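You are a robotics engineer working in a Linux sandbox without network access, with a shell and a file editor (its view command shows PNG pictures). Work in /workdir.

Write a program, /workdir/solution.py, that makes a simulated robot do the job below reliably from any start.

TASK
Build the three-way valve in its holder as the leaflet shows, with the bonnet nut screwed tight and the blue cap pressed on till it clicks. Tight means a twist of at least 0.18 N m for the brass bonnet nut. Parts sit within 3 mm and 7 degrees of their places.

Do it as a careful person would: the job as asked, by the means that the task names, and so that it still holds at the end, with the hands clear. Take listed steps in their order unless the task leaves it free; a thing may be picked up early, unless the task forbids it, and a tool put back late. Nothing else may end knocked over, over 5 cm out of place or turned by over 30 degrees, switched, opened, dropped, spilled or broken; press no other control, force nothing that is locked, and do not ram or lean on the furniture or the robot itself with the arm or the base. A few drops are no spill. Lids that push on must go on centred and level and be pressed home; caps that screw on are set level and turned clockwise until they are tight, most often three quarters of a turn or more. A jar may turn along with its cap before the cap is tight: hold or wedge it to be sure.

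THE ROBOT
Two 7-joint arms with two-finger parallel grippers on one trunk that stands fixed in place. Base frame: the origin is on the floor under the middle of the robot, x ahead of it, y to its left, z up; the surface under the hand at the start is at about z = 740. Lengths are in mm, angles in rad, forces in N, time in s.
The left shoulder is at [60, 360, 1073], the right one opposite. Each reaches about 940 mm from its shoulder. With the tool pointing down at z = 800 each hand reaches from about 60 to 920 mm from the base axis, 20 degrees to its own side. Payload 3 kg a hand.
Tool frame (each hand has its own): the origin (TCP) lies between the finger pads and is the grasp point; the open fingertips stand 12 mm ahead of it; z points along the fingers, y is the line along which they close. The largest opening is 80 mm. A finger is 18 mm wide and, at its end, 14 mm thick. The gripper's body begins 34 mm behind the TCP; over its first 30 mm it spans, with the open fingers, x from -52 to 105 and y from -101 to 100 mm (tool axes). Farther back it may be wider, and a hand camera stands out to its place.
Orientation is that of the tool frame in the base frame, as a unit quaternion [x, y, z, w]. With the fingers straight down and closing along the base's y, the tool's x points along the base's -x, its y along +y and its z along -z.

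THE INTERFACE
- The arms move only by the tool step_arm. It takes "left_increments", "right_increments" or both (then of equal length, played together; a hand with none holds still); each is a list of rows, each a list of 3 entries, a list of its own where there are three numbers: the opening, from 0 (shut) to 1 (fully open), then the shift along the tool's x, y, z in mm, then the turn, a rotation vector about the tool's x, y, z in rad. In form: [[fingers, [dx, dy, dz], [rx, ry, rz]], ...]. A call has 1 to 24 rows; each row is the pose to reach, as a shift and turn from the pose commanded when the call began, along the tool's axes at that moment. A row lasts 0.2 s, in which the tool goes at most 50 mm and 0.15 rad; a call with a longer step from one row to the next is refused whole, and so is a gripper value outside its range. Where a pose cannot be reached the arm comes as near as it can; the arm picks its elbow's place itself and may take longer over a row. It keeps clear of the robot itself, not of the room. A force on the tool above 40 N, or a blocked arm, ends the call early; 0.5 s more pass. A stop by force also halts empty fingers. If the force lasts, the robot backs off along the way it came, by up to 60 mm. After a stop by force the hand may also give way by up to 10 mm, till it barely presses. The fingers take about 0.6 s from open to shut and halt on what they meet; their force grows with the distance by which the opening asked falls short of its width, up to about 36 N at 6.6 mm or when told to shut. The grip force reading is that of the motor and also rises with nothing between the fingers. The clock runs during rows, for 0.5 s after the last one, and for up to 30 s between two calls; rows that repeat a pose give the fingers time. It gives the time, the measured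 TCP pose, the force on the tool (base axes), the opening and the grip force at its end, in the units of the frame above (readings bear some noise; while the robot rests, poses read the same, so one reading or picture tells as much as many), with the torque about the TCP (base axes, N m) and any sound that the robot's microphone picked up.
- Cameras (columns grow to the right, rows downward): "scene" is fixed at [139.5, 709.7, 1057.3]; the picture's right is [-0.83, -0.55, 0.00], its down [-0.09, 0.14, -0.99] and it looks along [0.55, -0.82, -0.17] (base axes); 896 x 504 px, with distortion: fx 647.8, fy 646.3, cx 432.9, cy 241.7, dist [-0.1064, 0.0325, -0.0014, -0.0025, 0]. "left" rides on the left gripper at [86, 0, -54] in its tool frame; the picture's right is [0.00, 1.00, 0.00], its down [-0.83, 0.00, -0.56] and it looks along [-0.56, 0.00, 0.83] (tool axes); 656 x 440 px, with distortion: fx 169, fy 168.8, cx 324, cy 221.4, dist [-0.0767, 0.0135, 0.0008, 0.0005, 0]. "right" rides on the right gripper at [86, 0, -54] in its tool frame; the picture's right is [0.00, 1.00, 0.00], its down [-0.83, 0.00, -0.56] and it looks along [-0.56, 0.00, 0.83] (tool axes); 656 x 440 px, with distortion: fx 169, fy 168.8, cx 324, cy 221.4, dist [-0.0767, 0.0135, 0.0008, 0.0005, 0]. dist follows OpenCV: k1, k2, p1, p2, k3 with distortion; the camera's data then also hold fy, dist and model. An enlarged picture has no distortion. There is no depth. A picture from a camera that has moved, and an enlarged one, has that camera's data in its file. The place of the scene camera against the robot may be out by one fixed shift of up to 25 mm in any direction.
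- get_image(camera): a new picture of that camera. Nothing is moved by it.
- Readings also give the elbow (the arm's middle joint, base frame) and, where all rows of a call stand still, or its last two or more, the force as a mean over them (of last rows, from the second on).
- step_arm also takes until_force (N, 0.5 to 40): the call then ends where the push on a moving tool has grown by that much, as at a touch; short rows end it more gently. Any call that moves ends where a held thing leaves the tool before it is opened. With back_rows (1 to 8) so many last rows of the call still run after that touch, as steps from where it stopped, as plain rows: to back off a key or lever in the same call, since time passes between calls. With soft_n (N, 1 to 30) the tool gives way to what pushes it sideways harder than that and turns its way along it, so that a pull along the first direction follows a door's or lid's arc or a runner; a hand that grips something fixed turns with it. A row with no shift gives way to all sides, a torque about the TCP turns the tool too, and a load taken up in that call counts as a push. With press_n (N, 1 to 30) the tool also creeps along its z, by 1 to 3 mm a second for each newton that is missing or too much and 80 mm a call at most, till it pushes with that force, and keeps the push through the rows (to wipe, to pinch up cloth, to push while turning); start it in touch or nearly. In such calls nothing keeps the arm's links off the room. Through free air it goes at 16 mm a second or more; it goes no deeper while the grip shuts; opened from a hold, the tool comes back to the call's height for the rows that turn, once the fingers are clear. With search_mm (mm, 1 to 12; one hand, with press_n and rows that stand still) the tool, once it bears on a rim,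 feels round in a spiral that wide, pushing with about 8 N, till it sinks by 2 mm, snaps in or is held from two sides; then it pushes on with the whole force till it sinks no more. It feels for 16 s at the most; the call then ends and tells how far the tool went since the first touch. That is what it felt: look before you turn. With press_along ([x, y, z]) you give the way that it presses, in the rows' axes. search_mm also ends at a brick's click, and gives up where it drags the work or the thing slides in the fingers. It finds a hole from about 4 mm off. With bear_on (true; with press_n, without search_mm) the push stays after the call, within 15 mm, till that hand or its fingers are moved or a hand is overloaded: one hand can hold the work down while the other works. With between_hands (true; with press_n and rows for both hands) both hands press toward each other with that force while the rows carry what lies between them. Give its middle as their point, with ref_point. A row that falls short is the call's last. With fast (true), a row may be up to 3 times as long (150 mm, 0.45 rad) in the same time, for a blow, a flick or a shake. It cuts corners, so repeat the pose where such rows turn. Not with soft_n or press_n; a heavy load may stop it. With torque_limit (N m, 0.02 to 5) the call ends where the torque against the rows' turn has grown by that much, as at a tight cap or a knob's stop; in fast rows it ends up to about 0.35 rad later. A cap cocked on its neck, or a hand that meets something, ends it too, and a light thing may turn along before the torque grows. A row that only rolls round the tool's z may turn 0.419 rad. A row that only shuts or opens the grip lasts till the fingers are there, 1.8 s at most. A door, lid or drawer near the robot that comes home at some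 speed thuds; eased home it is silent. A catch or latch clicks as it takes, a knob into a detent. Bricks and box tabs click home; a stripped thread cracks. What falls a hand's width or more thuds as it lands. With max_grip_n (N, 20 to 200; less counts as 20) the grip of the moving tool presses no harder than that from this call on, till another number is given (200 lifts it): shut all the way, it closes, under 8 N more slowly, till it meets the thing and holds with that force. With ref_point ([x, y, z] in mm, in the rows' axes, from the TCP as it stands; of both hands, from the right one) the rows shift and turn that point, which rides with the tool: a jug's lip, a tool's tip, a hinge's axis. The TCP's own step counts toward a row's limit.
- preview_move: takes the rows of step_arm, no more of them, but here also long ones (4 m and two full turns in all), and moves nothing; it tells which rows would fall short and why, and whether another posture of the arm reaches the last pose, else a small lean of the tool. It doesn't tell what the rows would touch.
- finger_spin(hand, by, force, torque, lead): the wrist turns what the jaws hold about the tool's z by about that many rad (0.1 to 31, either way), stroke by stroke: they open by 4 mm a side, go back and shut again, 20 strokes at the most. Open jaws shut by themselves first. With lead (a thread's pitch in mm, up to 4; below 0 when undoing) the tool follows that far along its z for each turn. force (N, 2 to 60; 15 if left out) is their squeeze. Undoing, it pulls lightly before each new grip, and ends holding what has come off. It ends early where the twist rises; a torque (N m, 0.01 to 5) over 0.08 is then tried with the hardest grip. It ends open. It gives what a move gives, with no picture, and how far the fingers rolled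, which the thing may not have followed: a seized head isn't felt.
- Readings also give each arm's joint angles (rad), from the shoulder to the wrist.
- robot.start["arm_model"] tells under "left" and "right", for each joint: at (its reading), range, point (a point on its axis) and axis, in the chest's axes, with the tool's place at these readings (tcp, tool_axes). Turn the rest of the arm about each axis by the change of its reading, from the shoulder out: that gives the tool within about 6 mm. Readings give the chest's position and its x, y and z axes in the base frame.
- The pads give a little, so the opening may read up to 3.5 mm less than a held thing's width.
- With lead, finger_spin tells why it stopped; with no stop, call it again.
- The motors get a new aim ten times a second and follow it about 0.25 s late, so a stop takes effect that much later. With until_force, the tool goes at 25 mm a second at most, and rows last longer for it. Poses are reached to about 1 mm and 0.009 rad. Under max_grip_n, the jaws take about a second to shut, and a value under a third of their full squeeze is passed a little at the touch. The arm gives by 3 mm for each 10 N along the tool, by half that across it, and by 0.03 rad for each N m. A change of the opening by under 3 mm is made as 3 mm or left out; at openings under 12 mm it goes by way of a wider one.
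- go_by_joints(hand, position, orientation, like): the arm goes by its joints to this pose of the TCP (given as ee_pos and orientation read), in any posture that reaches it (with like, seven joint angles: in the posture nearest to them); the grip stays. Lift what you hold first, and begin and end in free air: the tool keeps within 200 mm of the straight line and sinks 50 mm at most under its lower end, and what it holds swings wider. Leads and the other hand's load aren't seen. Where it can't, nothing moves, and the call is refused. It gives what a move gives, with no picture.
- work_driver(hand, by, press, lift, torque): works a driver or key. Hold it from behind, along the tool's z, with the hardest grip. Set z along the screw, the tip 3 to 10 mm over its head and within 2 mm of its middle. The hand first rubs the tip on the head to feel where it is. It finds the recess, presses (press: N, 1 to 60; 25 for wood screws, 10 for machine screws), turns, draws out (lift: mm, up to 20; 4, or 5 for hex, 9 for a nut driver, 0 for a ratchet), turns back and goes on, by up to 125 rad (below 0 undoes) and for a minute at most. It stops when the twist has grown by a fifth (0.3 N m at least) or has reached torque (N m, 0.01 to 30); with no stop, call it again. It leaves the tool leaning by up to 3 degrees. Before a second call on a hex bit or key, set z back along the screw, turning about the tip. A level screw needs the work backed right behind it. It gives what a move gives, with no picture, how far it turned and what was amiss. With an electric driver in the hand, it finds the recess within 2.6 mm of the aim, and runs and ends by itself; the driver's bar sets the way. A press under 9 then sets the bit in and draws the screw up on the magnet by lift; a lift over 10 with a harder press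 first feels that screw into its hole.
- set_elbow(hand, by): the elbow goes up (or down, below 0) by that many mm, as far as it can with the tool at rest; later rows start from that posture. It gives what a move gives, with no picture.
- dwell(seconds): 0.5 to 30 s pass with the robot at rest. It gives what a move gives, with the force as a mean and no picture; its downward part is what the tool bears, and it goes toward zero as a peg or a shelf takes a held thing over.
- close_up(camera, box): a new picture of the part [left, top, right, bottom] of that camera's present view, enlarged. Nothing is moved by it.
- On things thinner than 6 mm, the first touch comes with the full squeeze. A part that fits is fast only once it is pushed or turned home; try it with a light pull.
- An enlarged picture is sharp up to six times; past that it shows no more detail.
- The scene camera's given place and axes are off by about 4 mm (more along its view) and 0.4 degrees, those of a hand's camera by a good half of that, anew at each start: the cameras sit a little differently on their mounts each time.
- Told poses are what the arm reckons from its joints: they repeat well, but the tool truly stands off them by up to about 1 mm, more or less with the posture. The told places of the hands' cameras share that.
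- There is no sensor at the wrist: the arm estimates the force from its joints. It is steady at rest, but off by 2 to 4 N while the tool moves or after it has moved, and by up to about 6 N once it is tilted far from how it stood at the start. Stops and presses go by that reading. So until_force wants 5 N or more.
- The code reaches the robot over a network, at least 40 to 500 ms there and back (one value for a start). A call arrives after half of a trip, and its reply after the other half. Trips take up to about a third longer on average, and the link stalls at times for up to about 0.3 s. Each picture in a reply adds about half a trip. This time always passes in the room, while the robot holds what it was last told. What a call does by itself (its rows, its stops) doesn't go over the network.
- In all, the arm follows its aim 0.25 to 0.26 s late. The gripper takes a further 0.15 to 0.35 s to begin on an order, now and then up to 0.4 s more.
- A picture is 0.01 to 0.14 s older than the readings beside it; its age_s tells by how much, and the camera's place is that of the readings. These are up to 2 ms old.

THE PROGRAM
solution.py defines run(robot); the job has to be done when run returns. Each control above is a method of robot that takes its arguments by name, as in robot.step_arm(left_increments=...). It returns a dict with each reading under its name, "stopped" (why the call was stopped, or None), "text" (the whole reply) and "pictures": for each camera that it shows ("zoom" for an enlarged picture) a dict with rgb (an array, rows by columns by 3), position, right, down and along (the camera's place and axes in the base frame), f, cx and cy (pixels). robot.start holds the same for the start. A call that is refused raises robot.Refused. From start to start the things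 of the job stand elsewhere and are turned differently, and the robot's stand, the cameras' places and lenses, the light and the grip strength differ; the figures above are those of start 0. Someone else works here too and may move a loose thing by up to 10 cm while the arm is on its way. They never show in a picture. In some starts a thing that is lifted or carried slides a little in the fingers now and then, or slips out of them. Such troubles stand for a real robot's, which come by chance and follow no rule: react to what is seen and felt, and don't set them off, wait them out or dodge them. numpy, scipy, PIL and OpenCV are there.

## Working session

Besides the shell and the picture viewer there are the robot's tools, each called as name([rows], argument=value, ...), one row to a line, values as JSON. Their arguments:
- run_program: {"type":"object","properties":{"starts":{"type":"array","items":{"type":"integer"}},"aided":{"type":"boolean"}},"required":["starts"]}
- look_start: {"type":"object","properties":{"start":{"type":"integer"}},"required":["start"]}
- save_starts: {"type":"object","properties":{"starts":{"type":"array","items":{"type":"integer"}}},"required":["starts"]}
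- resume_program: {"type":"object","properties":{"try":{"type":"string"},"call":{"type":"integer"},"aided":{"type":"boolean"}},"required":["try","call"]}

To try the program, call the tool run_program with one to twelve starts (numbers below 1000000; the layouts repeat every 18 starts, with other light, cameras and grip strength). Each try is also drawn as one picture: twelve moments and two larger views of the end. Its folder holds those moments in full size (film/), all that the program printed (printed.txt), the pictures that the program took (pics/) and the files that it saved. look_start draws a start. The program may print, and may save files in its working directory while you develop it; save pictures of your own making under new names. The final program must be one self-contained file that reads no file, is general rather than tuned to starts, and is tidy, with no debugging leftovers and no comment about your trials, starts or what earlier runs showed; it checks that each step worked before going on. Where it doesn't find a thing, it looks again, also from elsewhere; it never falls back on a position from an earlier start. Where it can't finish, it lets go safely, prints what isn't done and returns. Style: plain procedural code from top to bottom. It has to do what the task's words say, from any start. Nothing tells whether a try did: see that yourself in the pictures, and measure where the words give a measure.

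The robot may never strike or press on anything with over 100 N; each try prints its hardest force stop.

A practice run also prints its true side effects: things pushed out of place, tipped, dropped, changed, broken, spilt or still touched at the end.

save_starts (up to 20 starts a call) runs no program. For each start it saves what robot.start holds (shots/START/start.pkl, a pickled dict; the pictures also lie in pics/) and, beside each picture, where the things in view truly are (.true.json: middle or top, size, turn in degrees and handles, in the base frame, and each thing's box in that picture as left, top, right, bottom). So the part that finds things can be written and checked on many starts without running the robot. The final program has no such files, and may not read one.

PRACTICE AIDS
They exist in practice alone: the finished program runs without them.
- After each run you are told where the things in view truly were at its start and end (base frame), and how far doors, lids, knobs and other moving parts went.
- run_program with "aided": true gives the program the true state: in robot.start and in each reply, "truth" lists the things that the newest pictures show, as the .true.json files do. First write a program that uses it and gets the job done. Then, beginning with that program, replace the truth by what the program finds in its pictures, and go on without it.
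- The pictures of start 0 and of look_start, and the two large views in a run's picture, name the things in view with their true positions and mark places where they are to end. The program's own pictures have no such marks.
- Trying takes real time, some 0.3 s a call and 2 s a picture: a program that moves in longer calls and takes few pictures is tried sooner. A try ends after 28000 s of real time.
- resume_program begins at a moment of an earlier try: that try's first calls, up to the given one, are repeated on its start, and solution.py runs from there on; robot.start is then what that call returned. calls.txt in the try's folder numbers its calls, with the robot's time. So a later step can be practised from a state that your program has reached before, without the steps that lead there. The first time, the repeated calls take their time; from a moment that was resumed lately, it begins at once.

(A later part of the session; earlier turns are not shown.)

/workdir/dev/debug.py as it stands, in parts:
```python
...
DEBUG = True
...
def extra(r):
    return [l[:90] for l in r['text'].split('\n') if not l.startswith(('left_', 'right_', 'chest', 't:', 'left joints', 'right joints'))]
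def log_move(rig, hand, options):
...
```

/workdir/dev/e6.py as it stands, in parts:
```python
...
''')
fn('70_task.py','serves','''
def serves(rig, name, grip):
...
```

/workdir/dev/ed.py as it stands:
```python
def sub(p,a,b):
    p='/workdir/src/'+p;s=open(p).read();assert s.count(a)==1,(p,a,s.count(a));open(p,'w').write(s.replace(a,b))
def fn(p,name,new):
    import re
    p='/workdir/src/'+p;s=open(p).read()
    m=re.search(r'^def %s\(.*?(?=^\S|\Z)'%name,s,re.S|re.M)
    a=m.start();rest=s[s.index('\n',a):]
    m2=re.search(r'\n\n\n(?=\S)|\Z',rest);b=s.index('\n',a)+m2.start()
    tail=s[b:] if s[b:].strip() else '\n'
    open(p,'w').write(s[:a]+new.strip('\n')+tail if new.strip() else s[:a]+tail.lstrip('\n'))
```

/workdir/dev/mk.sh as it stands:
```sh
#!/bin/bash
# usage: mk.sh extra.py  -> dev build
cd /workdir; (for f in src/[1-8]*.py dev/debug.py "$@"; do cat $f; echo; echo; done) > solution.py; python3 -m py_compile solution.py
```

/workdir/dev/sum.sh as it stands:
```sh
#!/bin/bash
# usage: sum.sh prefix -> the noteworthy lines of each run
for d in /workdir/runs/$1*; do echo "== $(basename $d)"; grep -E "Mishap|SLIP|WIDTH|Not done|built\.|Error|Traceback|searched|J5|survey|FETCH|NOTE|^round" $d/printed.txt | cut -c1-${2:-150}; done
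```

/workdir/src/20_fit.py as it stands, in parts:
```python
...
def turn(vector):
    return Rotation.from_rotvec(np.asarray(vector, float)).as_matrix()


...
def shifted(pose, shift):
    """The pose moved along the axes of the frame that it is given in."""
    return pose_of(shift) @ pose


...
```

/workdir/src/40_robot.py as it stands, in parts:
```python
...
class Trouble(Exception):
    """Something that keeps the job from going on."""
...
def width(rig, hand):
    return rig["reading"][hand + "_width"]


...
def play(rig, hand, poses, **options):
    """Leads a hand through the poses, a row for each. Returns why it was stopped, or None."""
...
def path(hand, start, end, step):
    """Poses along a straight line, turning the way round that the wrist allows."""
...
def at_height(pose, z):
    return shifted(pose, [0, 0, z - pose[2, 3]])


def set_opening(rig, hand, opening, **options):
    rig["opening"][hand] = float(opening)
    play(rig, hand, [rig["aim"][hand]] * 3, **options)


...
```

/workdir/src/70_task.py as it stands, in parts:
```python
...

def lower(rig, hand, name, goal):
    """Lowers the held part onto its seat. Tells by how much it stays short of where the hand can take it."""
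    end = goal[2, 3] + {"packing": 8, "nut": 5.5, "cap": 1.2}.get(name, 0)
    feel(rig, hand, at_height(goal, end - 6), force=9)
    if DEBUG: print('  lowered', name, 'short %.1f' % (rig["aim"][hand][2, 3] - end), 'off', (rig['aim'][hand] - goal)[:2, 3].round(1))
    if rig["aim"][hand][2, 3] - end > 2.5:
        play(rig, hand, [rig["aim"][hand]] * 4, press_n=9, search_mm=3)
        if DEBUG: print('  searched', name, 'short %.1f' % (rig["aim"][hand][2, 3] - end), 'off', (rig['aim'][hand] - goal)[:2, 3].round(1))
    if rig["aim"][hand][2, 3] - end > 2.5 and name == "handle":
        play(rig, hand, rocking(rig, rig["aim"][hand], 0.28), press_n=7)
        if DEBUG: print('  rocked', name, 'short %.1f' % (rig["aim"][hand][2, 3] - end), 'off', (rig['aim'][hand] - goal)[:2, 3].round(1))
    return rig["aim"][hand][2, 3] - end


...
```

run_program(starts=[42,43,44,45,46,48])

```text
start 42: the program ran to its end; ended at 628 s after 249 calls; force stops 0; side effects: none; picture: runs/035_start42/film.png
truly, at the start (base frame, mm): green-marked valve body middle [414.0, 184.0, 765.0], turned -85.0 degrees; steel valve stem middle [679.0, 116.0, 778.0], turned -101.0 degrees; white packing ring middle [766.0, 139.0, 744.0], turned -162.0 degrees; black steel gland middle [557.0, 315.0, 746.0], turned 131.0 degrees; yellow dust ring middle [471.0, 29.0, 744.0], turned -68.0 degrees; red wing handle middle [666.0, -154.0, 748.0], turned 74.0 degrees; brass bonnet nut middle [589.0, -214.0, 751.0], turned 93.0 degrees; blue stem cap middle [596.0, -270.0, 746.0], turned 108.0 degrees; plug stand middle [600.0, 200.0, 747.0], turned -90.0 degrees
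truly, at the end (base frame, mm): green-marked valve body middle [538.0, -80.0, 795.0], turned -91.0 degrees; steel valve stem middle [551.0, -81.0, 824.0], turned -90.0 degrees; white packing ring middle [551.0, -81.0, 814.0], turned -178.0 degrees; black steel gland middle [551.0, -81.0, 824.0], turned 141.0 degrees; yellow dust ring middle [551.0, -81.0, 838.0], turned -57.0 degrees; red wing handle middle [551.0, -80.0, 850.0], turned 88.0 degrees; brass bonnet nut middle [550.0, -80.0, 823.0], turned 65.0 degrees; blue stem cap middle [551.0, -81.0, 861.0], turned -168.0 degrees; plug stand middle [600.0, 200.0, 747.0], turned -90.0 degrees
                                                                                                                                                                                                                                                                                                                                                                                                                                                                                                                                                                                                                                                                                                                                                                                                                                                                                                                                                                                                                                                                                                                                                                                                                                                                                                                                                                                                                                                                                                                                                                                                                                                                                                                                                                                                                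                                                                                                                                                                                                                                                                                                                                                                                                                                                                                                                                                                                                                                                                                                                                                                                  =

start 43: the program ran to its end; ended at 574 s after 251 calls; force stops 0; side effects: none; picture: runs/035_start43/film.png
truly, at the start (base frame, mm): green-marked valve body middle [734.0, 22.0, 765.0], turned -56.0 degrees; steel valve stem middle [652.0, 269.0, 778.0], turned -172.0 degrees; white packing ring middle [723.0, 251.0, 744.0], turned -74.0 degrees; black steel gland middle [554.0, 186.0, 746.0], turned 164.0 degrees; yellow dust ring middle [523.0, -40.0, 744.0], turned -149.0 degrees; red wing handle middle [796.0, -114.0, 748.0], turned -47.0 degrees; brass bonnet nut middle [486.0, 77.0, 751.0], turned -39.0 degrees; blue stem cap middle [687.0, -78.0, 746.0], turned 168.0 degrees; plug stand middle [650.0, 350.0, 747.0], turned -90.0 degrees
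truly, at the end (base frame, mm): green-marked valve body middle [588.0, 69.0, 795.0], turned -91.0 degrees; steel valve stem middle [600.0, 69.0, 824.0], turned -91.0 degrees; white packing ring middle [600.0, 69.0, 814.0], turned -66.0 degrees; black steel gland middle [600.0, 69.0, 824.0], turned 160.0 degrees; yellow dust ring middle [600.0, 69.0, 838.0], turned -148.0 degrees; red wing handle middle [600.0, 69.0, 850.0], turned -90.0 degrees; brass bonnet nut middle [600.0, 69.0, 823.0], turned -53.0 degrees; blue stem cap middle [600.0, 69.0, 861.0], turned -121.0 degrees; plug stand middle [650.0, 350.0, 747.0], turned -90.0 degrees
                                                                                                                                                                                                                                                                                                                                                                                                                                                                                                                                                                                                                                                                                                                                                                                                                                                                                                                                                                                                                                                                                                                                                                                                                                                                                                                                                                                                                                                                                                                                                                                                                                                                                                                                                                                                                      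                                                                                                                                                                                                                                                                                                                                                                                                                                                                                                                                                                                                                                                                                                                                                                            =

start 44: the program ran to its end; ended at 619 s after 257 calls; force stops 0; side effects: none; picture: runs/035_start44/film.png
truly, at the start (base frame, mm): green-marked valve body middle [701.0, -42.0, 765.0], turned 106.0 degrees; steel valve stem middle [396.0, 21.0, 778.0], turned 78.0 degrees; white packing ring middle [654.0, 60.0, 744.0], turned -171.0 degrees; black steel gland middle [541.0, -156.0, 746.0], turned 150.0 degrees; yellow dust ring middle [752.0, 92.0, 744.0], turned -85.0 degrees; red wing handle middle [742.0, -206.0, 748.0], turned 8.0 degrees; brass bonnet nut middle [640.0, -187.0, 751.0], turned 25.0 degrees; blue stem cap middle [445.0, -104.0, 746.0], turned -19.0 degrees; plug stand middle [600.0, 250.0, 747.0], turned -90.0 degrees
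truly, at the end (base frame, mm): green-marked valve body middle [538.0, -31.0, 795.0], turned -90.0 degrees; steel valve stem middle [550.0, -31.0, 824.0], turned -92.0 degrees; white packing ring middle [550.0, -31.0, 814.0], turned 178.0 degrees; black steel gland middle [550.0, -31.0, 824.0], turned 137.0 degrees; yellow dust ring middle [551.0, -31.0, 838.0], turned -94.0 degrees; red wing handle middle [550.0, -31.0, 850.0], turned 91.0 degrees; brass bonnet nut middle [550.0, -31.0, 823.0], turned 7.0 degrees; blue stem cap middle [550.0, -31.0, 861.0], turned 41.0 degrees; plug stand middle [600.0, 250.0, 747.0], turned -90.0 degrees
                                                                                                                                                                                                                                                                                                                                                                                                                                                                                                                                                                                                                                                                                                                                                                                                                                                                                                                                                                                                                                                                                                                                                                                                                                                                                                                                                                                                                                                                                                                                                                                                                                                                                                                                                                                                                    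                                                                                                                                                                                                                                                                                                                                                                                                                                                                                                                                                                                                                                                                                                                                                                              =

start 45: the program ran to its end; ended at 773 s after 308 calls; force stops 1, the hardest at 40 N; side effects: none; picture: runs/035_start45/film.png
truly, at the start (base frame, mm): green-marked valve body middle [467.0, -130.0, 765.0], turned -27.0 degrees; steel valve stem middle [840.0, 94.0, 778.0], turned 49.0 degrees; white packing ring middle [783.0, -36.0, 744.0], turned 90.0 degrees; black steel gland middle [819.0, -111.0, 746.0], turned 8.0 degrees; yellow dust ring middle [581.0, -214.0, 744.0], turned 59.0 degrees; red wing handle middle [678.0, -235.0, 748.0], turned -125.0 degrees; brass bonnet nut middle [739.0, 75.0, 751.0], turned 42.0 degrees; blue stem cap middle [835.0, -237.0, 746.0], turned -44.0 degrees; plug stand middle [700.0, 200.0, 747.0], turned -90.0 degrees
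truly, at the end (base frame, mm): green-marked valve body middle [638.0, -80.0, 795.0], turned -91.0 degrees; steel valve stem middle [651.0, -81.0, 824.0], turned -92.0 degrees; white packing ring middle [651.0, -81.0, 814.0], turned 81.0 degrees; black steel gland middle [651.0, -81.0, 824.0], turned 27.0 degrees; yellow dust ring middle [651.0, -80.0, 838.0], turned 70.0 degrees; red wing handle middle [650.0, -80.0, 850.0], turned -91.0 degrees; brass bonnet nut middle [650.0, -81.0, 823.0], turned 8.0 degrees; blue stem cap middle [651.0, -81.0, 861.0], turned 47.0 degrees
                                                                                                                                                                                                                                                                                                                                                                                                                                                                                                                                                                                                                                                                                                                                                                                                                                                                                                                                                                                                                                                                                                                                                                                                                                                                                                                                                                                                                                                                                                                                                                                                                                                                                                                                                                                                                                                                                     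                                                                                                                                                                                                                                                                                                                                                                                                                                                                                                                                                                                                                                                                                                             =

start 46: the program ran to its end; ended at 600 s after 255 calls; force stops 0; side effects: none; picture: runs/035_start46/film.png
truly, at the start (base frame, mm): green-marked valve body middle [647.0, 150.0, 765.0], turned 138.0 degrees; steel valve stem middle [513.0, 141.0, 778.0], turned -40.0 degrees; white packing ring middle [523.0, -106.0, 744.0], turned 32.0 degrees; black steel gland middle [521.0, 244.0, 746.0], turned -53.0 degrees; yellow dust ring middle [651.0, -296.0, 744.0], turned 51.0 degrees; red wing handle middle [412.0, -161.0, 748.0], turned 93.0 degrees; brass bonnet nut middle [674.0, -135.0, 751.0], turned 1.0 degrees; blue stem cap middle [597.0, -327.0, 746.0], turned 63.0 degrees; plug stand middle [600.0, 300.0, 747.0], turned -90.0 degrees
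truly, at the end (base frame, mm): green-marked valve body middle [537.0, 19.0, 795.0], turned -90.0 degrees; steel valve stem middle [550.0, 19.0, 824.0], turned -90.0 degrees; white packing ring middle [550.0, 19.0, 814.0], turned 21.0 degrees; black steel gland middle [550.0, 19.0, 824.0], turned -45.0 degrees; yellow dust ring middle [550.0, 19.0, 838.0], turned 41.0 degrees; red wing handle middle [549.0, 19.0, 850.0], turned 90.0 degrees; brass bonnet nut middle [549.0, 19.0, 823.0], turned -26.0 degrees; blue stem cap middle [550.0, 19.0, 861.0], turned 152.0 degrees; plug stand middle [600.0, 300.0, 747.0], turned -90.0 degrees
                                                                                                                                                                                                                                                                                                                                                                                                                                                                                                                                                                                                                                                                                                                                                                                                                                                                                                                                                                                                                                                                                                                                                                                                                                                                                                                                                                                                                                                                                                                                                                                                                                                                                                                                                                                                                           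                                                                                                                                                                                                                                                                                                                                                                                                                                                                                                                                                                                                                                                                                                                                                                       =

start 48: the program ran to its end; ended at 677 s after 271 calls; force stops 0; side effects: none; picture: runs/035_start48/film.png
truly, at the start (base frame, mm): green-marked valve body middle [705.0, 232.0, 765.0], turned 136.0 degrees; steel valve stem middle [527.0, 188.0, 778.0], turned 166.0 degrees; white packing ring middle [642.0, -9.0, 744.0], turned -137.0 degrees; black steel gland middle [499.0, 119.0, 746.0], turned 139.0 degrees; yellow dust ring middle [606.0, -127.0, 744.0], turned -180.0 degrees; red wing handle middle [580.0, -223.0, 748.0], turned -68.0 degrees; brass bonnet nut middle [361.0, -98.0, 751.0], turned -177.0 degrees; blue stem cap middle [720.0, 103.0, 746.0], turned 96.0 degrees; plug stand middle [600.0, 300.0, 747.0], turned -90.0 degrees; leaflet middle [886.0, 34.0, 873.0], turned -96.0 degrees
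truly, at the end (base frame, mm): green-marked valve body middle [538.0, 20.0, 795.0], turned -91.0 degrees; steel valve stem middle [550.0, 20.0, 824.0], turned -91.0 degrees; white packing ring middle [550.0, 20.0, 814.0], turned -129.0 degrees; black steel gland middle [550.0, 20.0, 824.0], turned 137.0 degrees; yellow dust ring middle [551.0, 20.0, 838.0], turned -170.0 degrees; red wing handle middle [551.0, 20.0, 850.0], turned 90.0 degrees; brass bonnet nut middle [550.0, 20.0, 823.0], turned 154.0 degrees; blue stem cap middle [550.0, 20.0, 861.0], turned 27.0 degrees; plug stand middle [600.0, 300.0, 747.0], turned -90.0 degrees
                                                                                                                                                                                                                                                                                                                                                                                                                                                                                                                                                                                                                                                                                                                                                                                                                                                                                                                                                                                                                                                                                                                                                                                                                                                                                                                                                                                                                                                                                                                                                                                                                                                                                                                                                                                                                        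                                                                                                                                                                                                                                                                                                                                                                                                                                                                                                                                                                                                                                                                                                                                                                          =
```

```bash
cd /workdir; dev/sum.sh 035 170 | grep -v J5; grep -n -B12 -A25 -E "force on the tool|40 N|above" runs/035_start45/printed.txt | grep -v '^[0-9]*-    ' | cut -c1-250 | head -70
```

```text
== 035_start42
  searched nut short 1.0 off [-0.5 -1.8]
  searched handle short -0.7 off [0.7 1.2]
The valve is built.
== 035_start43
The valve is built.
== 035_start44
survey stem [395.7  21.1 740.1] yaw 75.3 lean 0.0 0.67
survey packing [652.9  58.8 740.2] yaw 0.0 lean 0.0 0.64
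The valve is built.
== 035_start45
survey stand [699.  199.4 740.2] yaw -0.1 lean 0.0 0.66
survey stem [840.1  92.9 740. ] yaw 61.0 lean 0.0 0.67
survey nut [738.7  73.9 740. ] yaw 41.9 lean 0.0 0.67
survey gland [ 818.2 -111.8  740. ] yaw 0.0 lean 0.0 0.67
survey packing [782.4 -37.4 740.1] yaw 0.0 lean 0.0 0.64
t95 stem left FETCH tilt 25 yaw -29 table [839.8  93.4 740.1] yaw 47.4 lean 0.0 0.73
t145 packing right FETCH tilt 14 yaw 60 table [783.8 -36.1 740.8] yaw 0.0 lean 0.0 0.88
t174 gland right FETCH tilt 20 yaw 30 table [ 820.2 -110.5  740.4] yaw 0.0 lean 0.0 0.82
  searched nut short 0.6 off [1.3 0.1]
The valve is built.
== 035_start46
  searched nut short -1.0 off [1.3 2.3]
The valve is built.
== 035_start48
  searched nut short -0.7 off [-1.2  1.7]
The valve is built.
89-  held gland [ 0.2  0.  16. ] same [-0.9  0.  16. ] 0.71 slid [-0.7  0.  15.8] [-0.   0.1  0. ] 0.72
90-  t438 r {'until_force': 9} [649.7, -80.4, 834.1] F [-0.8, 0.7, 1.2] w 25.1 ['stopped in row 5 (right hand): touch']
91-  lowered gland short -0.5 off [0.6 0.2]
92-  valve [650.6 -79.5 739.5] yaw -90.2 lean 0.0 0.62
93-  on valve gland [ 0.  -1.   0.1] yaw -0.0 lean 0.1 [0.84]
94-  rests [(0.87, 0), (0.79, 180), (0.56, 86)]
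95-t466 nut left direct tilt 0 yaw -48 table [738.2  74.5 740.9] yaw 41.7 lean 0.0 0.87
96-  valve [649.5 -80.7 738.9] yaw -90.0 lean 0.0 0.69
97-  built stem [ 1.1 -0.5 47.7] yaw -0.3 lean 0.1 0.69
98-  held nut [-0.  -0.  21.6] same [ 0.1 -0.  21.7] 0.61 slid [-0.2 -0.1 22. ] [0.  0.8 0.1] 0.79
99-  t494 l {'until_force': 9} [649.5, -82.1, 843.2] F [-1.9, 0.0, -0.3] w 33.6 ['stopped in row 5 (left hand): touch']
100-  lowered nut short 4.2 off [ 0.7 -0.7]
101:  t499 l {'press_n': 9, 'search_mm': 3} [650.1, -81.3, 839.6] F [0.5, -0.3, 0.7] w 33.6 ['the left tool went since the first touch: [0.4, 1.0, -3.9]', 'stops so far: 1, the hardest at 40 N', 'stopped in row 4 (left hand): the force on the tool pa
102-  searched nut short 0.6 off [1.3 0.1]
103:  spin [649.0, -79.4, 836.8] 51.8 ['stops so far: 1, the hardest at 40 N', 'fingers rolled: 12.008', 'strokes: 5']
104:  t543 l  [649.0, -79.4, 836.7] F [-0.5, -1.1, -1.5] w 47.8 ['stops so far: 1, the hardest at 40 N']
105:  t544 l {'until_force': 12} [649.2, -81.9, 834.6] F [-1.7, -0.1, -0.8] w 47.8 ['stops so far: 1, the hardest at 40 N']
106:  spin [649.3, -78.6, 835.0] 52.0 ['stops so far: 1, the hardest at 40 N', 'fingers rolled: 7.051', 'strokes: 5', 'stopped: the twist at the wrist rose to the torque asked for']
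107:  t593 l  [649.3, -78.6, 835.0] F [-0.8, -1.1, 0.4] w 48.1 ['stops so far: 1, the hardest at 40 N']
108:  t594 l {'until_force': 12} [648.7, -82.5, 833.5] F [0.3, -0.5, 0.8] w 48.1 ['stops so far: 1, the hardest at 40 N']
109:  spin [649.6, -82.1, 833.6] 52.2 ['stops so far: 1, the hardest at 40 N', 'fingers rolled: 0.017', 'strokes: 2', 'stopped: the twist at the wrist rose to the torque asked for']
110:  t609 l  [649.7, -82.1, 833.6] F [-0.2, 1.0, -0.3] w 48.3 ['stops so far: 1, the hardest at 40 N']
111:  t610 l  [649.7, -82.1, 833.6] F [-0.1, 1.0, -0.4] w 60.3 ['stops so far: 1, the hardest at 40 N']
112:  t612 l  [650.0, -81.6, 888.1] F [-0.7, 0.3, -0.5] w 60.3 ['stops so far: 1, the hardest at 40 N']
113:  t614 l  [655.9, -155.6, 905.5] F [-2.1, 1.3, -1.5] w 80.0 ['stops so far: 1, the hardest at 40 N']
114:  t617 l  [649.1, -80.6, 895.7] F [-1.7, -0.7, 0.2] w 80.0 ['stops so far: 1, the hardest at 40 N']
115-  valve [649.3 -80.4 738.9] yaw -90.1 lean 0.0 0.6
116-  on valve nut [-0.4  0.6  0.6] yaw -22.4 lean 0.1 [0.91]
117:  t625 l  [639.2, 300.6, 1000.5] F [-0.9, 0.1, -0.1] w 80.0 ['stops so far: 1, the hardest at 40 N']
118:  t629 l  [378.7, 429.3, 1000.0] F [-0.6, -0.3, 0.1] w 80.0 ['stops so far: 1, the hardest at 40 N']
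119:  t634 r  [640.0, -254.8, 807.9] F [-2.5, 0.8, 1.1] w 80.0 ['stops so far: 1, the hardest at 40 N']
120:  t636 r  [580.5, -212.7, 797.4] F [0.0, 0.7, -0.7] w 80.0 ['stops so far: 1, the hardest at 40 N']
121-  rests [(0.92, 0), (0.53, 94)]
122-t636 dust right direct tilt 0 yaw 20 table [ 581.7 -213.1  740.7] yaw 0.0 lean 0.0 0.92
123:  t640 r  [580.5, -212.7, 797.5] F [0.0, 0.6, -0.8] w 46.0 ['stops so far: 1, the hardest at 40 N']
124:  t643 r {'until_force': 7} [581.6, -213.2, 753.7] F [-1.0, 0.1, -0.1] w 46.0 ['stops so far: 1, the hardest at 40 N']
125:  t645 r  [581.6, -213.1, 753.8] F [-1.0, 0.2, -0.1] w 22.8 ['stops so far: 1, the hardest at 40 N']
126:  t646 r  [581.3, -212.9, 781.6] F [-2.0, -0.2, -0.2] w 22.8 ['stops so far: 1, the hardest at 40 N']
127:  t649 r  [682.0, -142.1, 910.8] F [-0.2, 1.4, -1.6] w 22.8 ['stops so far: 1, the hardest at 40 N']
128:  t652 r  [648.2, -81.0, 901.1] F [-1.0, 1.2, -0.9] w 22.8 ['stops so far: 1, the hardest at 40 N']
129-  valve [651.  -79.2 739.6] yaw -90.2 lean 0.0 0.66
130-  built stem [ 1.1 -0.1 47.7] yaw -0.6 lean 0.3 0.66
131-  held dust [ 0.6  0.  13.3] same [ 0.7 -0.  13.3] 0.84 slid [ 0.1 -0.  13.7] [-0.  -0.3 -0. ] 0.91
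132:  t657 r  [650.7, -79.8, 883.5] F [-0.9, 1.1, 1.5] w 22.8 ['stops so far: 1, the hardest at 40 N']
133:  t663 r {'until_force': 9} [651.4, -79.8, 848.0] F [0.0, -0.3, -0.3] w 22.8 ['stops so far: 1, the hardest at 40 N', 'stopped in row 21 (right hand): touch']
134-  lowered dust short -0.0 off [0.7 0.1]
135:  t664 r  [651.4, -79.8, 848.0] F [0.0, -0.1, -0.6] w 34.7 ['stops so far: 1, the hardest at 40 N']
136:  t666 r  [650.6, -80.1, 902.4] F [-0.4, -0.6, -2.7] w 34.7 ['stops so far: 1, the hardest at 40 N']
137:  t668 r  [714.1, -42.3, 905.7] F [-2.9, -1.1, -0.1] w 79.6 ['stops so far: 1, the hardest at 40 N']
138:  t670 r  [650.0, -78.9, 895.8] F [0.7, -0.8, -1.9] w 79.6 ['stops so far: 1, the hardest at 40 N']
139-  valve [650.8 -79.5 739.6] yaw -90.3 lean 0.0 0.7
140-  on valve dust [-0.4  0.5  0. ] yaw 0.0 lean 0.2 [0.8]
141:  t676 r  [652.1, -167.2, 808.8] F [-1.2, 1.4, -0.8] w 79.6 ['stops so far: 1, the hardest at 40 N']
142:  t679 r  [677.8, -234.8, 797.5] F [-0.7, 0.4, 0.3] w 79.6 ['stops so far: 1, the hardest at 40 N']
143-  rests [(0.83, 0)]
144-t679 handle right direct tilt 0 yaw 55 table [ 679.1 -234.6  740.5] yaw 55.0 lean 0.0 0.83
145:  t682 r  [678.2, -233.5, 797.5] F [-1.4, 0.5, 0.8] w 43.7 ['stops so far: 1, the hardest at 40 N']
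146:  t685 r {'until_force': 7} [678.3, -233.7, 753.6] F [-0.8, -1.6, -0.8] w 43.7 ['stops so far: 1, the hardest at 40 N']
147:  t687 r  [678.2, -233.7, 753.6] F [-0.7, -1.6, -0.9] w 20.7 ['stops so far: 1, the hardest at 40 N']
148:  t688 r  [678.0, -233.7, 782.0] F [-0.2, 0.6, -1.9] w 20.7 ['stops so far: 1, the hardest at 40 N']
149:  t692 r  [720.0, -81.1, 911.5] F [-1.1, -0.2, -1.7] w 20.7 ['stops so far: 1, the hardest at 40 N']
150:  t694 r  [649.4, -80.4, 901.0] F [-1.2, -0.3, 0.8] w 20.7 ['stops so far: 1, the hardest at 40 N']
151-  valve [650.4 -79.  739.6] yaw -90.1 lean 0.0 0.68
152-  built stem [ 1.  -0.  47.7] yaw -0.9 lean 0.4 0.68
153-  held handle [ 0.4 -0.  13.5] same [-0.5 -0.1 13.4] 0.64 slid [-0.5 -0.  13.4] [-0.3 -0.4 -0.7] 0.66
154:  t701 r  [650.1, -79.6, 882.7] F [-0.4, 1.3, -0.2] w 20.7 ['stops so far: 1, the hardest at 40 N']
155:  t705 r {'until_force': 9} [650.8, -79.5, 855.8] F [0.0, -0.8, -0.4] w 20.7 ['stops so far: 1, the hardest at 40 N', 'stopped in row 17 (right hand): touch']
156-  lowered handle short -0.2 off [1.2 0.6]
157:  t708 r  [650.0, -79.5, 855.8] F [-0.7, 0.3, -1.3] w 20.7 ['stops so far: 1, the hardest at 40 N']
158:  t710 r  [650.0, -79.5, 855.8] F [-0.6, 0.1, -1.1] w 32.7 ['stops so far: 1, the hardest at 40 N']
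```

```bash
cd /workdir && python3 - <<'EOF'
import sys; sys.path.insert(0,'dev')
from ed import *
sub('70_task.py','''def lower(''','''def circling(pose, radius):
    """Poses that wind outward round a pose and come back."""
    shares = np.r_[np.linspace(0.3, 1, 19), 0.6, 0.2, 0, 0, 0]
    return [shifted(pose, share * radius * turn([0, 0, 0.9 * k])[0]) for k, share in enumerate(shares)]


def lower(''')
sub('70_task.py','''    if rig["aim"][hand][2, 3] - end > 2.5:
        play(rig, hand, [rig["aim"][hand]] * 4, press_n=9, search_mm=3)
        if DEBUG: print('  searched', name, 'short %.1f' % (rig["aim"][hand][2, 3] - end), 'off', (rig['aim'][hand] - goal)[:2, 3].round(1))
''','''    if rig["aim"][hand][2, 3] - end > 2.5:
        play(rig, hand, circling(at_height(goal, rig["aim"][hand][2, 3]), 2.0), press_n=6)
        if DEBUG: print('  searched1', name, 'short %.1f' % (rig["aim"][hand][2, 3] - end), 'off', (rig['aim'][hand] - goal)[:2, 3].round(1))
''')
sub('70_task.py','''    return rig["aim"][hand][2, 3] - end
''','''    if rig["aim"][hand][2, 3] - end > 2.5:
        play(rig, hand, [rig["aim"][hand]] * 4, press_n=9, search_mm=3)
        if DEBUG: print('  searched2', name, 'short %.1f' % (rig["aim"][hand][2, 3] - end), 'off', (rig['aim'][hand] - goal)[:2, 3].round(1))
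    return rig["aim"][hand][2, 3] - end
''')
EOF
sed -i "s/'chest', 't:',/'chest', 'stops so far', 't:',/" dev/debug.py; sed -i 's/|searched|/|searched|rocked|/' dev/sum.sh; dev/mk.sh
```

```text
(no output)
```

run_program(starts=[49,50,51,53,54,55])

```text
start 49: the program ran to its end; ended at 563 s after 256 calls; force stops 0; side effects: none; picture: runs/036_start49/film.png
truly, at the start (base frame, mm): green-marked valve body middle [746.0, 132.0, 765.0], turned 37.0 degrees; steel valve stem middle [477.0, 121.0, 778.0], turned -48.0 degrees; white packing ring middle [444.0, -53.0, 744.0], turned -101.0 degrees; black steel gland middle [479.0, 326.0, 746.0], turned 116.0 degrees; yellow dust ring middle [625.0, -297.0, 744.0], turned 126.0 degrees; red wing handle middle [465.0, -150.0, 748.0], turned 166.0 degrees; brass bonnet nut middle [749.0, 19.0, 751.0], turned 7.0 degrees; blue stem cap middle [743.0, -61.0, 746.0], turned 126.0 degrees; plug stand middle [650.0, 250.0, 747.0], turned -90.0 degrees
truly, at the end (base frame, mm): green-marked valve body middle [588.0, -31.0, 795.0], turned -91.0 degrees; steel valve stem middle [600.0, -31.0, 824.0], turned -90.0 degrees; white packing ring middle [600.0, -31.0, 814.0], turned -112.0 degrees; black steel gland middle [600.0, -31.0, 824.0], turned 115.0 degrees; yellow dust ring middle [600.0, -31.0, 838.0], turned 95.0 degrees; red wing handle middle [600.0, -31.0, 850.0], turned -90.0 degrees; brass bonnet nut middle [600.0, -31.0, 823.0], turned -31.0 degrees; blue stem cap middle [600.0, -31.0, 861.0], turned -164.0 degrees; plug stand middle [650.0, 250.0, 747.0], turned -90.0 degrees
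                                                                                                                                                                                                                                                                                                                                                                                                                                                                                                                                                                                                                                                                                                                                                                                                                                                                                                                                                                                                                                                                                                                                                                                                                                                                                                                                                                                                                                                                                                                                                                                                                                                                                                                                                                                                                                                                                                                                                                                                                                                                                                                                                                                                                                                                                                                                                                                                                                                                                                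                                                                                                  =

start 50: the program ran to its end; ended at 718 s after 335 calls; force stops 0; side effects: none; picture: runs/036_start50/film.png
truly, at the start (base frame, mm): green-marked valve body middle [512.0, -55.0, 765.0], turned -46.0 degrees; steel valve stem middle [518.0, 38.0, 778.0], turned 96.0 degrees; white packing ring middle [752.0, -39.0, 744.0], turned 36.0 degrees; black steel gland middle [596.0, 102.0, 746.0], turned -114.0 degrees; yellow dust ring middle [860.0, -35.0, 744.0], turned -99.0 degrees; red wing handle middle [681.0, -182.0, 748.0], turned 15.0 degrees; brass bonnet nut middle [741.0, -120.0, 751.0], turned 152.0 degrees; blue stem cap middle [855.0, -130.0, 746.0], turned -176.0 degrees; plug stand middle [700.0, 250.0, 747.0], turned -90.0 degrees
truly, at the end (base frame, mm): green-marked valve body middle [638.0, -30.0, 795.0], turned -91.0 degrees; steel valve stem middle [650.0, -30.0, 824.0], turned -91.0 degrees; white packing ring middle [650.0, -30.0, 814.0], turned 35.0 degrees; black steel gland middle [650.0, -30.0, 824.0], turned -107.0 degrees; yellow dust ring middle [650.0, -29.0, 838.0], turned -173.0 degrees; red wing handle middle [649.0, -30.0, 850.0], turned 88.0 degrees; brass bonnet nut middle [650.0, -30.0, 823.0], turned 122.0 degrees; blue stem cap middle [650.0, -30.0, 861.0], turned -96.0 degrees; plug stand middle [700.0, 250.0, 747.0], turned -90.0 degrees
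                                                                                                                                                                                                                                                                                                                                                                                                                                                                                                                                                                                                                                                                                                                                                                                                                                                                                                                                                                                                                                                                                                                                                                                                                                                                                                                                                                                                                                                                                                                                                                                                                                                                                                                                                                                                                                                                                                                                                                                                                                                                                                                                                                                                                                                                                                                                                                                                                                                                                                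                                                                                                  =

start 51: the program ran to its end; ended at 597 s after 260 calls; force stops 0; side effects: none; picture: runs/036_start51/film.png
truly, at the start (base frame, mm): green-marked valve body middle [672.0, 211.0, 765.0], turned -36.0 degrees; steel valve stem middle [601.0, 31.0, 778.0], turned 128.0 degrees; white packing ring middle [516.0, 255.0, 744.0], turned 119.0 degrees; black steel gland middle [631.0, -117.0, 746.0], turned 112.0 degrees; yellow dust ring middle [678.0, -238.0, 744.0], turned -148.0 degrees; red wing handle middle [784.0, -109.0, 748.0], turned -175.0 degrees; brass bonnet nut middle [790.0, 96.0, 751.0], turned 163.0 degrees; blue stem cap middle [723.0, -279.0, 746.0], turned 170.0 degrees; plug stand middle [750.0, 300.0, 747.0], turned -90.0 degrees
truly, at the end (base frame, mm): green-marked valve body middle [688.0, 19.0, 795.0], turned -91.0 degrees; steel valve stem middle [700.0, 19.0, 824.0], turned -92.0 degrees; white packing ring middle [700.0, 19.0, 814.0], turned 124.0 degrees; black steel gland middle [700.0, 19.0, 824.0], turned 120.0 degrees; yellow dust ring middle [700.0, 19.0, 838.0], turned -148.0 degrees; red wing handle middle [700.0, 19.0, 850.0], turned -91.0 degrees; brass bonnet nut middle [700.0, 19.0, 823.0], turned 122.0 degrees; blue stem cap middle [700.0, 19.0, 861.0], turned -110.0 degrees
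                                                                                                                                                                                                                                                                                                                                                                                                                                                                                                                                                                                                                                                                                                                                                                                                                                                                                                                                                                                                                                                                                                                                                                                                                                                                                                                                                                                                                                                                                                                                                                                                                                                                                                                                                                                                                                                                                                                                                                                                                                                                                                                                                                                                                                                                                                                                                                                                                                                                                                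                                                                                                  =

start 53: the program ran to its end; ended at 615 s after 243 calls; force stops 0; side effects: none; picture: runs/036_start53/film.png
truly, at the start (base frame, mm): green-marked valve body middle [736.0, -192.0, 765.0], turned 180.0 degrees; steel valve stem middle [750.0, -32.0, 778.0], turned 6.0 degrees; white packing ring middle [642.0, 165.0, 744.0], turned -142.0 degrees; black steel gland middle [633.0, 270.0, 746.0], turned 26.0 degrees; yellow dust ring middle [816.0, -137.0, 744.0], turned -37.0 degrees; red wing handle middle [837.0, -332.0, 748.0], turned 61.0 degrees; brass bonnet nut middle [697.0, 131.0, 751.0], turned 136.0 degrees; blue stem cap middle [696.0, -303.0, 746.0], turned -154.0 degrees; plug stand middle [700.0, 200.0, 747.0], turned -90.0 degrees
truly, at the end (base frame, mm): green-marked valve body middle [638.0, -80.0, 795.0], turned -91.0 degrees; steel valve stem middle [651.0, -80.0, 824.0], turned -90.0 degrees; white packing ring middle [651.0, -80.0, 814.0], turned -144.0 degrees; black steel gland middle [650.0, -80.0, 824.0], turned 34.0 degrees; yellow dust ring middle [651.0, -80.0, 838.0], turned -46.0 degrees; red wing handle middle [651.0, -80.0, 850.0], turned 90.0 degrees; brass bonnet nut middle [650.0, -80.0, 823.0], turned 126.0 degrees; blue stem cap middle [651.0, -80.0, 861.0], turned -74.0 degrees
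                                                                                                                                                                                                                                                                                                                                                                                                                                                                                                                                                                                                                                                                                                                                                                                                                                                                                                                                                                                                                                                                                                                                                                                                                                                                                                                                                                                                                                                                                                                                                                                                                                                                                                                                                                                                                                                                                                                                                                                                                                                                                                                                                                                                                                                                                                                                                                                                                                                                                                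                                                                                                  =

start 54: the program ran to its end; ended at 629 s after 261 calls; force stops 0; side effects: none; picture: runs/036_start54/film.png
truly, at the start (base frame, mm): green-marked valve body middle [534.0, 86.0, 765.0], turned 141.0 degrees; steel valve stem middle [804.0, 126.0, 778.0], turned -88.0 degrees; white packing ring middle [766.0, 170.0, 744.0], turned 7.0 degrees; black steel gland middle [775.0, -259.0, 746.0], turned -145.0 degrees; yellow dust ring middle [680.0, 48.0, 744.0], turned -59.0 degrees; red wing handle middle [896.0, -324.0, 748.0], turned 165.0 degrees; brass bonnet nut middle [778.0, -149.0, 751.0], turned 55.0 degrees; blue stem cap middle [641.0, -229.0, 746.0], turned 50.0 degrees; plug stand middle [700.0, 200.0, 747.0], turned -90.0 degrees
truly, at the end (base frame, mm): green-marked valve body middle [638.0, -81.0, 795.0], turned -91.0 degrees; steel valve stem middle [651.0, -81.0, 824.0], turned -91.0 degrees; white packing ring middle [651.0, -81.0, 814.0], turned -4.0 degrees; black steel gland middle [651.0, -81.0, 824.0], turned -155.0 degrees; yellow dust ring middle [651.0, -81.0, 838.0], turned -69.0 degrees; red wing handle middle [651.0, -81.0, 850.0], turned -90.0 degrees; brass bonnet nut middle [650.0, -81.0, 823.0], turned 34.0 degrees; blue stem cap middle [651.0, -81.0, 861.0], turned 100.0 degrees
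                                                                                                                                                                                                                                                                                                                                                                                                                                                                                                                                                                                                                                                                                                                                                                                                                                                                                                                                                                                                                                                                                                                                                                                                                                                                                                                                                                                                                                                                                                                                                                                                                                                                                                                                                                                                                                                                                                                                                                                                                                                                                                                                                                                                                                                                                                                                                                                                                                                                                                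                                                                                                  =

start 55: the program ran to its end; ended at 616 s after 276 calls; force stops 0; side effects: none; picture: runs/036_start55/film.png
truly, at the start (base frame, mm): green-marked valve body middle [621.0, 152.0, 765.0], turned -5.0 degrees; steel valve stem middle [773.0, 116.0, 778.0], turned -98.0 degrees; white packing ring middle [519.0, 194.0, 744.0], turned -170.0 degrees; black steel gland middle [814.0, -18.0, 746.0], turned 107.0 degrees; yellow dust ring middle [630.0, -131.0, 744.0], turned -107.0 degrees; red wing handle middle [725.0, -264.0, 748.0], turned -78.0 degrees; brass bonnet nut middle [623.0, -57.0, 751.0], turned -157.0 degrees; blue stem cap middle [730.0, 143.0, 746.0], turned 143.0 degrees; plug stand middle [750.0, 300.0, 747.0], turned -90.0 degrees
truly, at the end (base frame, mm): green-marked valve body middle [688.0, 20.0, 795.0], turned -91.0 degrees; steel valve stem middle [701.0, 20.0, 824.0], turned -91.0 degrees; white packing ring middle [701.0, 20.0, 814.0], turned 179.0 degrees; black steel gland middle [701.0, 19.0, 824.0], turned 106.0 degrees; yellow dust ring middle [700.0, 20.0, 838.0], turned -104.0 degrees; red wing handle middle [700.0, 20.0, 850.0], turned 91.0 degrees; brass bonnet nut middle [700.0, 19.0, 823.0], turned -174.0 degrees; blue stem cap middle [701.0, 20.0, 861.0], turned 54.0 degrees
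                                                                                                                                                                                                                                                                                                                                                                                                                                                                                                                                                                                                                                                                                                                                                                                                                                                                                                                                                                                                                                                                                                                                                                                                                                                                                                                                                                                                                                                                                                                                                                                                                                                                                                                                                                                                                                                                                                                                                                                                                                                                                                                                                                                                                                                                                                                                                                                                                                                                                                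                                                                                                  =
```

```bash
cd /workdir; dev/sum.sh 036 170 | grep -v J5; grep -hE "lowered (nut|handle)|spin" runs/036_*/printed.txt | cut -c1-170
```

```text
== 036_start49
  searched1 nut short 0.4 off [-0.3  0.4]
  searched1 handle short 0.5 off [0.1 0.3]
The valve is built.
== 036_start50
t70 dust right FETCH tilt 40 yaw 180 table [859.2 -34.5 740.2] yaw 0.0 lean 0.0 0.77
t100 cap right FETCH tilt 25 yaw 30 table [ 854.7 -129.4  740.3] yaw 0.0 lean 0.0 0.95
  searched1 body short -0.0 off [-0.   0.5]
  SLIP gland after 3.3 s moved [ 76. -64. 135.]
Mishap: the gland has slipped out of the hand.
round gland [-89.9   1.7   1. ] yaw 89.9 lean 0.0 0.66
t379 gland left FETCH tilt 8 yaw -90 table [652.9  59.1 740.5] yaw -0.0 lean 0.0 0.72
The valve is built.
== 036_start51
survey stem [600.7  31.2 740.1] yaw 40.1 lean 0.0 0.65
The valve is built.
== 036_start53
  searched1 nut short 0.3 off [-0.3 -1. ]
The valve is built.
== 036_start54
t82 handle right FETCH tilt 34 yaw 18 table [ 896.2 -325.   739.8] yaw 165.1 lean 0.0 0.89
The valve is built.
== 036_start55
t82 gland right FETCH tilt 14 yaw 30 table [812.7 -17.8 740.6] yaw 0.0 lean 0.0 0.91
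t120 cap left FETCH tilt 25 yaw -50 table [729.7 143.1 740.3] yaw 0.0 lean 0.0 0.97
  searched1 nut short 0.1 off [-0.4 -0.5]
The valve is built.
  lowered nut short 4.3 off [ 1.  -0.9]
  spin [599.5, -29.9, 836.7] 51.9 ['fingers rolled: 12.008', 'strokes: 5']
  spin [600.3, -29.9, 832.6] 51.9 ['fingers rolled: 6.946', 'strokes: 4', 'stopped: the twist at the wrist rose to the torque asked for']
  spin [599.9, -30.9, 834.8] 51.9 ['fingers rolled: 0.0', 'strokes: 2', 'stopped: the twist at the wrist rose to the torque asked for']
  lowered handle short 10.1 off [0.6 0.6]
  lowered nut short 0.7 off [ 0.3 -0. ]
  spin [649.9, -30.9, 838.5] 51.8 ['fingers rolled: 12.008', 'strokes: 6']
  spin [650.2, -31.2, 832.7] 52.0 ['fingers rolled: 6.824', 'strokes: 5', 'stopped: the twist at the wrist rose to the torque asked for']
  spin [651.4, -29.5, 834.3] 52.0 ['fingers rolled: 0.017', 'strokes: 2', 'stopped: the twist at the wrist rose to the torque asked for']
  lowered handle short -0.4 off [0.5 0.5]
  lowered nut short 0.6 off [0.5 0.1]
  spin [699.6, 18.8, 835.5] 51.8 ['fingers rolled: 12.008', 'strokes: 5']
  spin [699.2, 19.1, 832.3] 51.8 ['fingers rolled: 7.016', 'strokes: 5', 'stopped: the twist at the wrist rose to the torque asked for']
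  spin [699.6, 19.0, 834.2] 51.8 ['fingers rolled: 0.017', 'strokes: 2', 'stopped: the twist at the wrist rose to the torque asked for']
  lowered handle short 0.5 off [0.6 0.3]
  lowered nut short 3.1 off [0.1 0.6]
  spin [650.2, -80.9, 836.4] 51.7 ['fingers rolled: 12.008', 'strokes: 5']
  spin [650.3, -81.1, 834.0] 51.7 ['fingers rolled: 7.034', 'strokes: 5', 'stopped: the twist at the wrist rose to the torque asked for']
  spin [650.4, -82.3, 834.7] 52.1 ['fingers rolled: 0.017', 'strokes: 2', 'stopped: the twist at the wrist rose to the torque asked for']
  lowered handle short 0.5 off [0.4 0.4]
  lowered nut short 0.5 off [ 0.2 -0.1]
  spin [650.0, -80.7, 836.7] 51.8 ['fingers rolled: 12.008', 'strokes: 6']
  spin [649.9, -81.0, 834.6] 51.8 ['fingers rolled: 6.894', 'strokes: 5', 'stopped: the twist at the wrist rose to the torque asked for']
  spin [651.0, -78.7, 834.3] 52.2 ['fingers rolled: 0.017', 'strokes: 2', 'stopped: the twist at the wrist rose to the torque asked for']
  lowered handle short -0.3 off [ 0.6 -0.4]
  lowered nut short 4.0 off [0.8 0.2]
  spin [700.6, 21.2, 837.4] 51.8 ['fingers rolled: 12.008', 'strokes: 6']
  spin [699.8, 19.6, 833.9] 51.8 ['fingers rolled: 7.069', 'strokes: 5', 'stopped: the twist at the wrist rose to the torque asked for']
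  spin [699.8, 19.7, 835.0] 51.8 ['fingers rolled: 0.017', 'strokes: 2', 'stopped: the twist at the wrist rose to the torque asked for']
  lowered handle short -0.4 off [0.4 0.3]
```

```bash
cd /workdir; cat dev/x_drop.py; echo ------; cat dev/x_rec.py; cat > dev/x_over.py <<'EOF'
RNG = np.random.default_rng()
DROPPED = set()
plain_carry = carry_to_valve
def carry_to_valve(rig, hand, name):
    first = name not in DROPPED
    DROPPED.add(name)
    goal = plain_carry(rig, hand, name)
    if first and RNG.random() < (0.35 if name in ('body', 'stem') else 0.8):
        print('NOTE drop', name, 'over the stem', (rig['aim'][hand] - goal)[:3, 3].round(1))
        rig['held'][hand] = None
        set_opening(rig, hand, width(rig, hand) + 6)
        raise Trouble('INJECTED drop')
    return goal
EOF
sed -i 's/|NOTE|/|NOTE|on valve|/' dev/sum.sh; dev/mk.sh dev/x_over.py
```

```text
plain_carry = carry_to_valve
RNG = np.random.default_rng()
DROPS = {n: 1 for n in ORDER}
def carry_to_valve(rig, hand, name):
    if DROPS.get(name):
        DROPS[name] -= 1
        pose = rig["aim"][hand]
        h = RNG.uniform(40, 110); a = RNG.uniform(0.5, 0.8)
        up = shifted(pose, [0, 0, h])
        move(rig, hand, up, settle=0)
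        opts = [up @ pose_of(axes=turn(v)) for v in ([0, -a * .8, 0], [0, a, 0])]
        goal = next((g for g in opts if reachable(hand, g)), up)
        move(rig, hand, goal)
        rig["held"][hand] = None
        set_opening(rig, hand, 80)
        move(rig, hand, up)
        print('NOTE dropped', name, 'from', goal[:3, 3].round(), round(a, 2))
        raise Trouble("injected drop")
    return plain_carry(rig, hand, name)
------
RNG = np.random.default_rng()
def toss(rig, name):
    find(rig, name)
    grip = bring_in_reach(rig, name); hand = grip['hand']
    take(rig, name, grip); lift(rig, hand, 28)
    H = rig['poses']['holder'][:2, 3]
    room = ndimage.distance_transform_edt(obstacles(rig) == 0) * CELL
    for _ in range(500):
        a = RNG.uniform(0.55, 1.1) * RNG.choice([-1, 1]); b = RNG.uniform(0, 6.3)
        xy = H + RNG.uniform(110, 220) * np.array([np.cos(b), np.sin(b)])
        goal = tool_pose([*xy, grip['grasp'][2, 3] + RNG.uniform(50, 110)], tool_yaw(grip['grasp']) + RNG.uniform(-.7, .7), a)
        if xy[0] < 720 and room[cells_under(xy)] > 50 and free_pose(rig, hand, [goal]) is not None: break
    else:
        goal = shifted(grip['grasp'], [0, 0, 110])
    travel(rig, hand, goal)
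    rig["held"][hand] = None
    set_opening(rig, hand, 80)
    print('NOTE dropped', name, 'from', goal[:3, 3].round(), round(a, 2))
    travel(rig, hand, tool_pose([*goal[:2, 3], 960], tool_yaw(goal)))
    rig['stem known'] = False
    return True
def recover(rig, name):
    find(rig, name); bring_in_reach(rig, name); return True
def build(rig):
    for hand in HANDS: persist(rig, get_ready, hand, 2)
    persist(rig, find, "holder", 2)
    for name in SEQUENCE:
        if name[0] == '+':
            if not persist(rig, install, name[1:], 4): return 'install'
            note(rig, name[1:], at_height(rig["poses"][name[1:]], seat_of(rig, name[1:])[2, 3])); rig["built"].append(name[1:])
        elif persist(rig, toss, name, 2):
            print('NOTE recovered' if persist(rig, recover, name, 4) else 'NOTE FAILED', name, 't%.0f' % rig['reading']['t'])
            dump(rig)
SEQUENCE = 'body body stem stem gland nut handle cap'.split()
```

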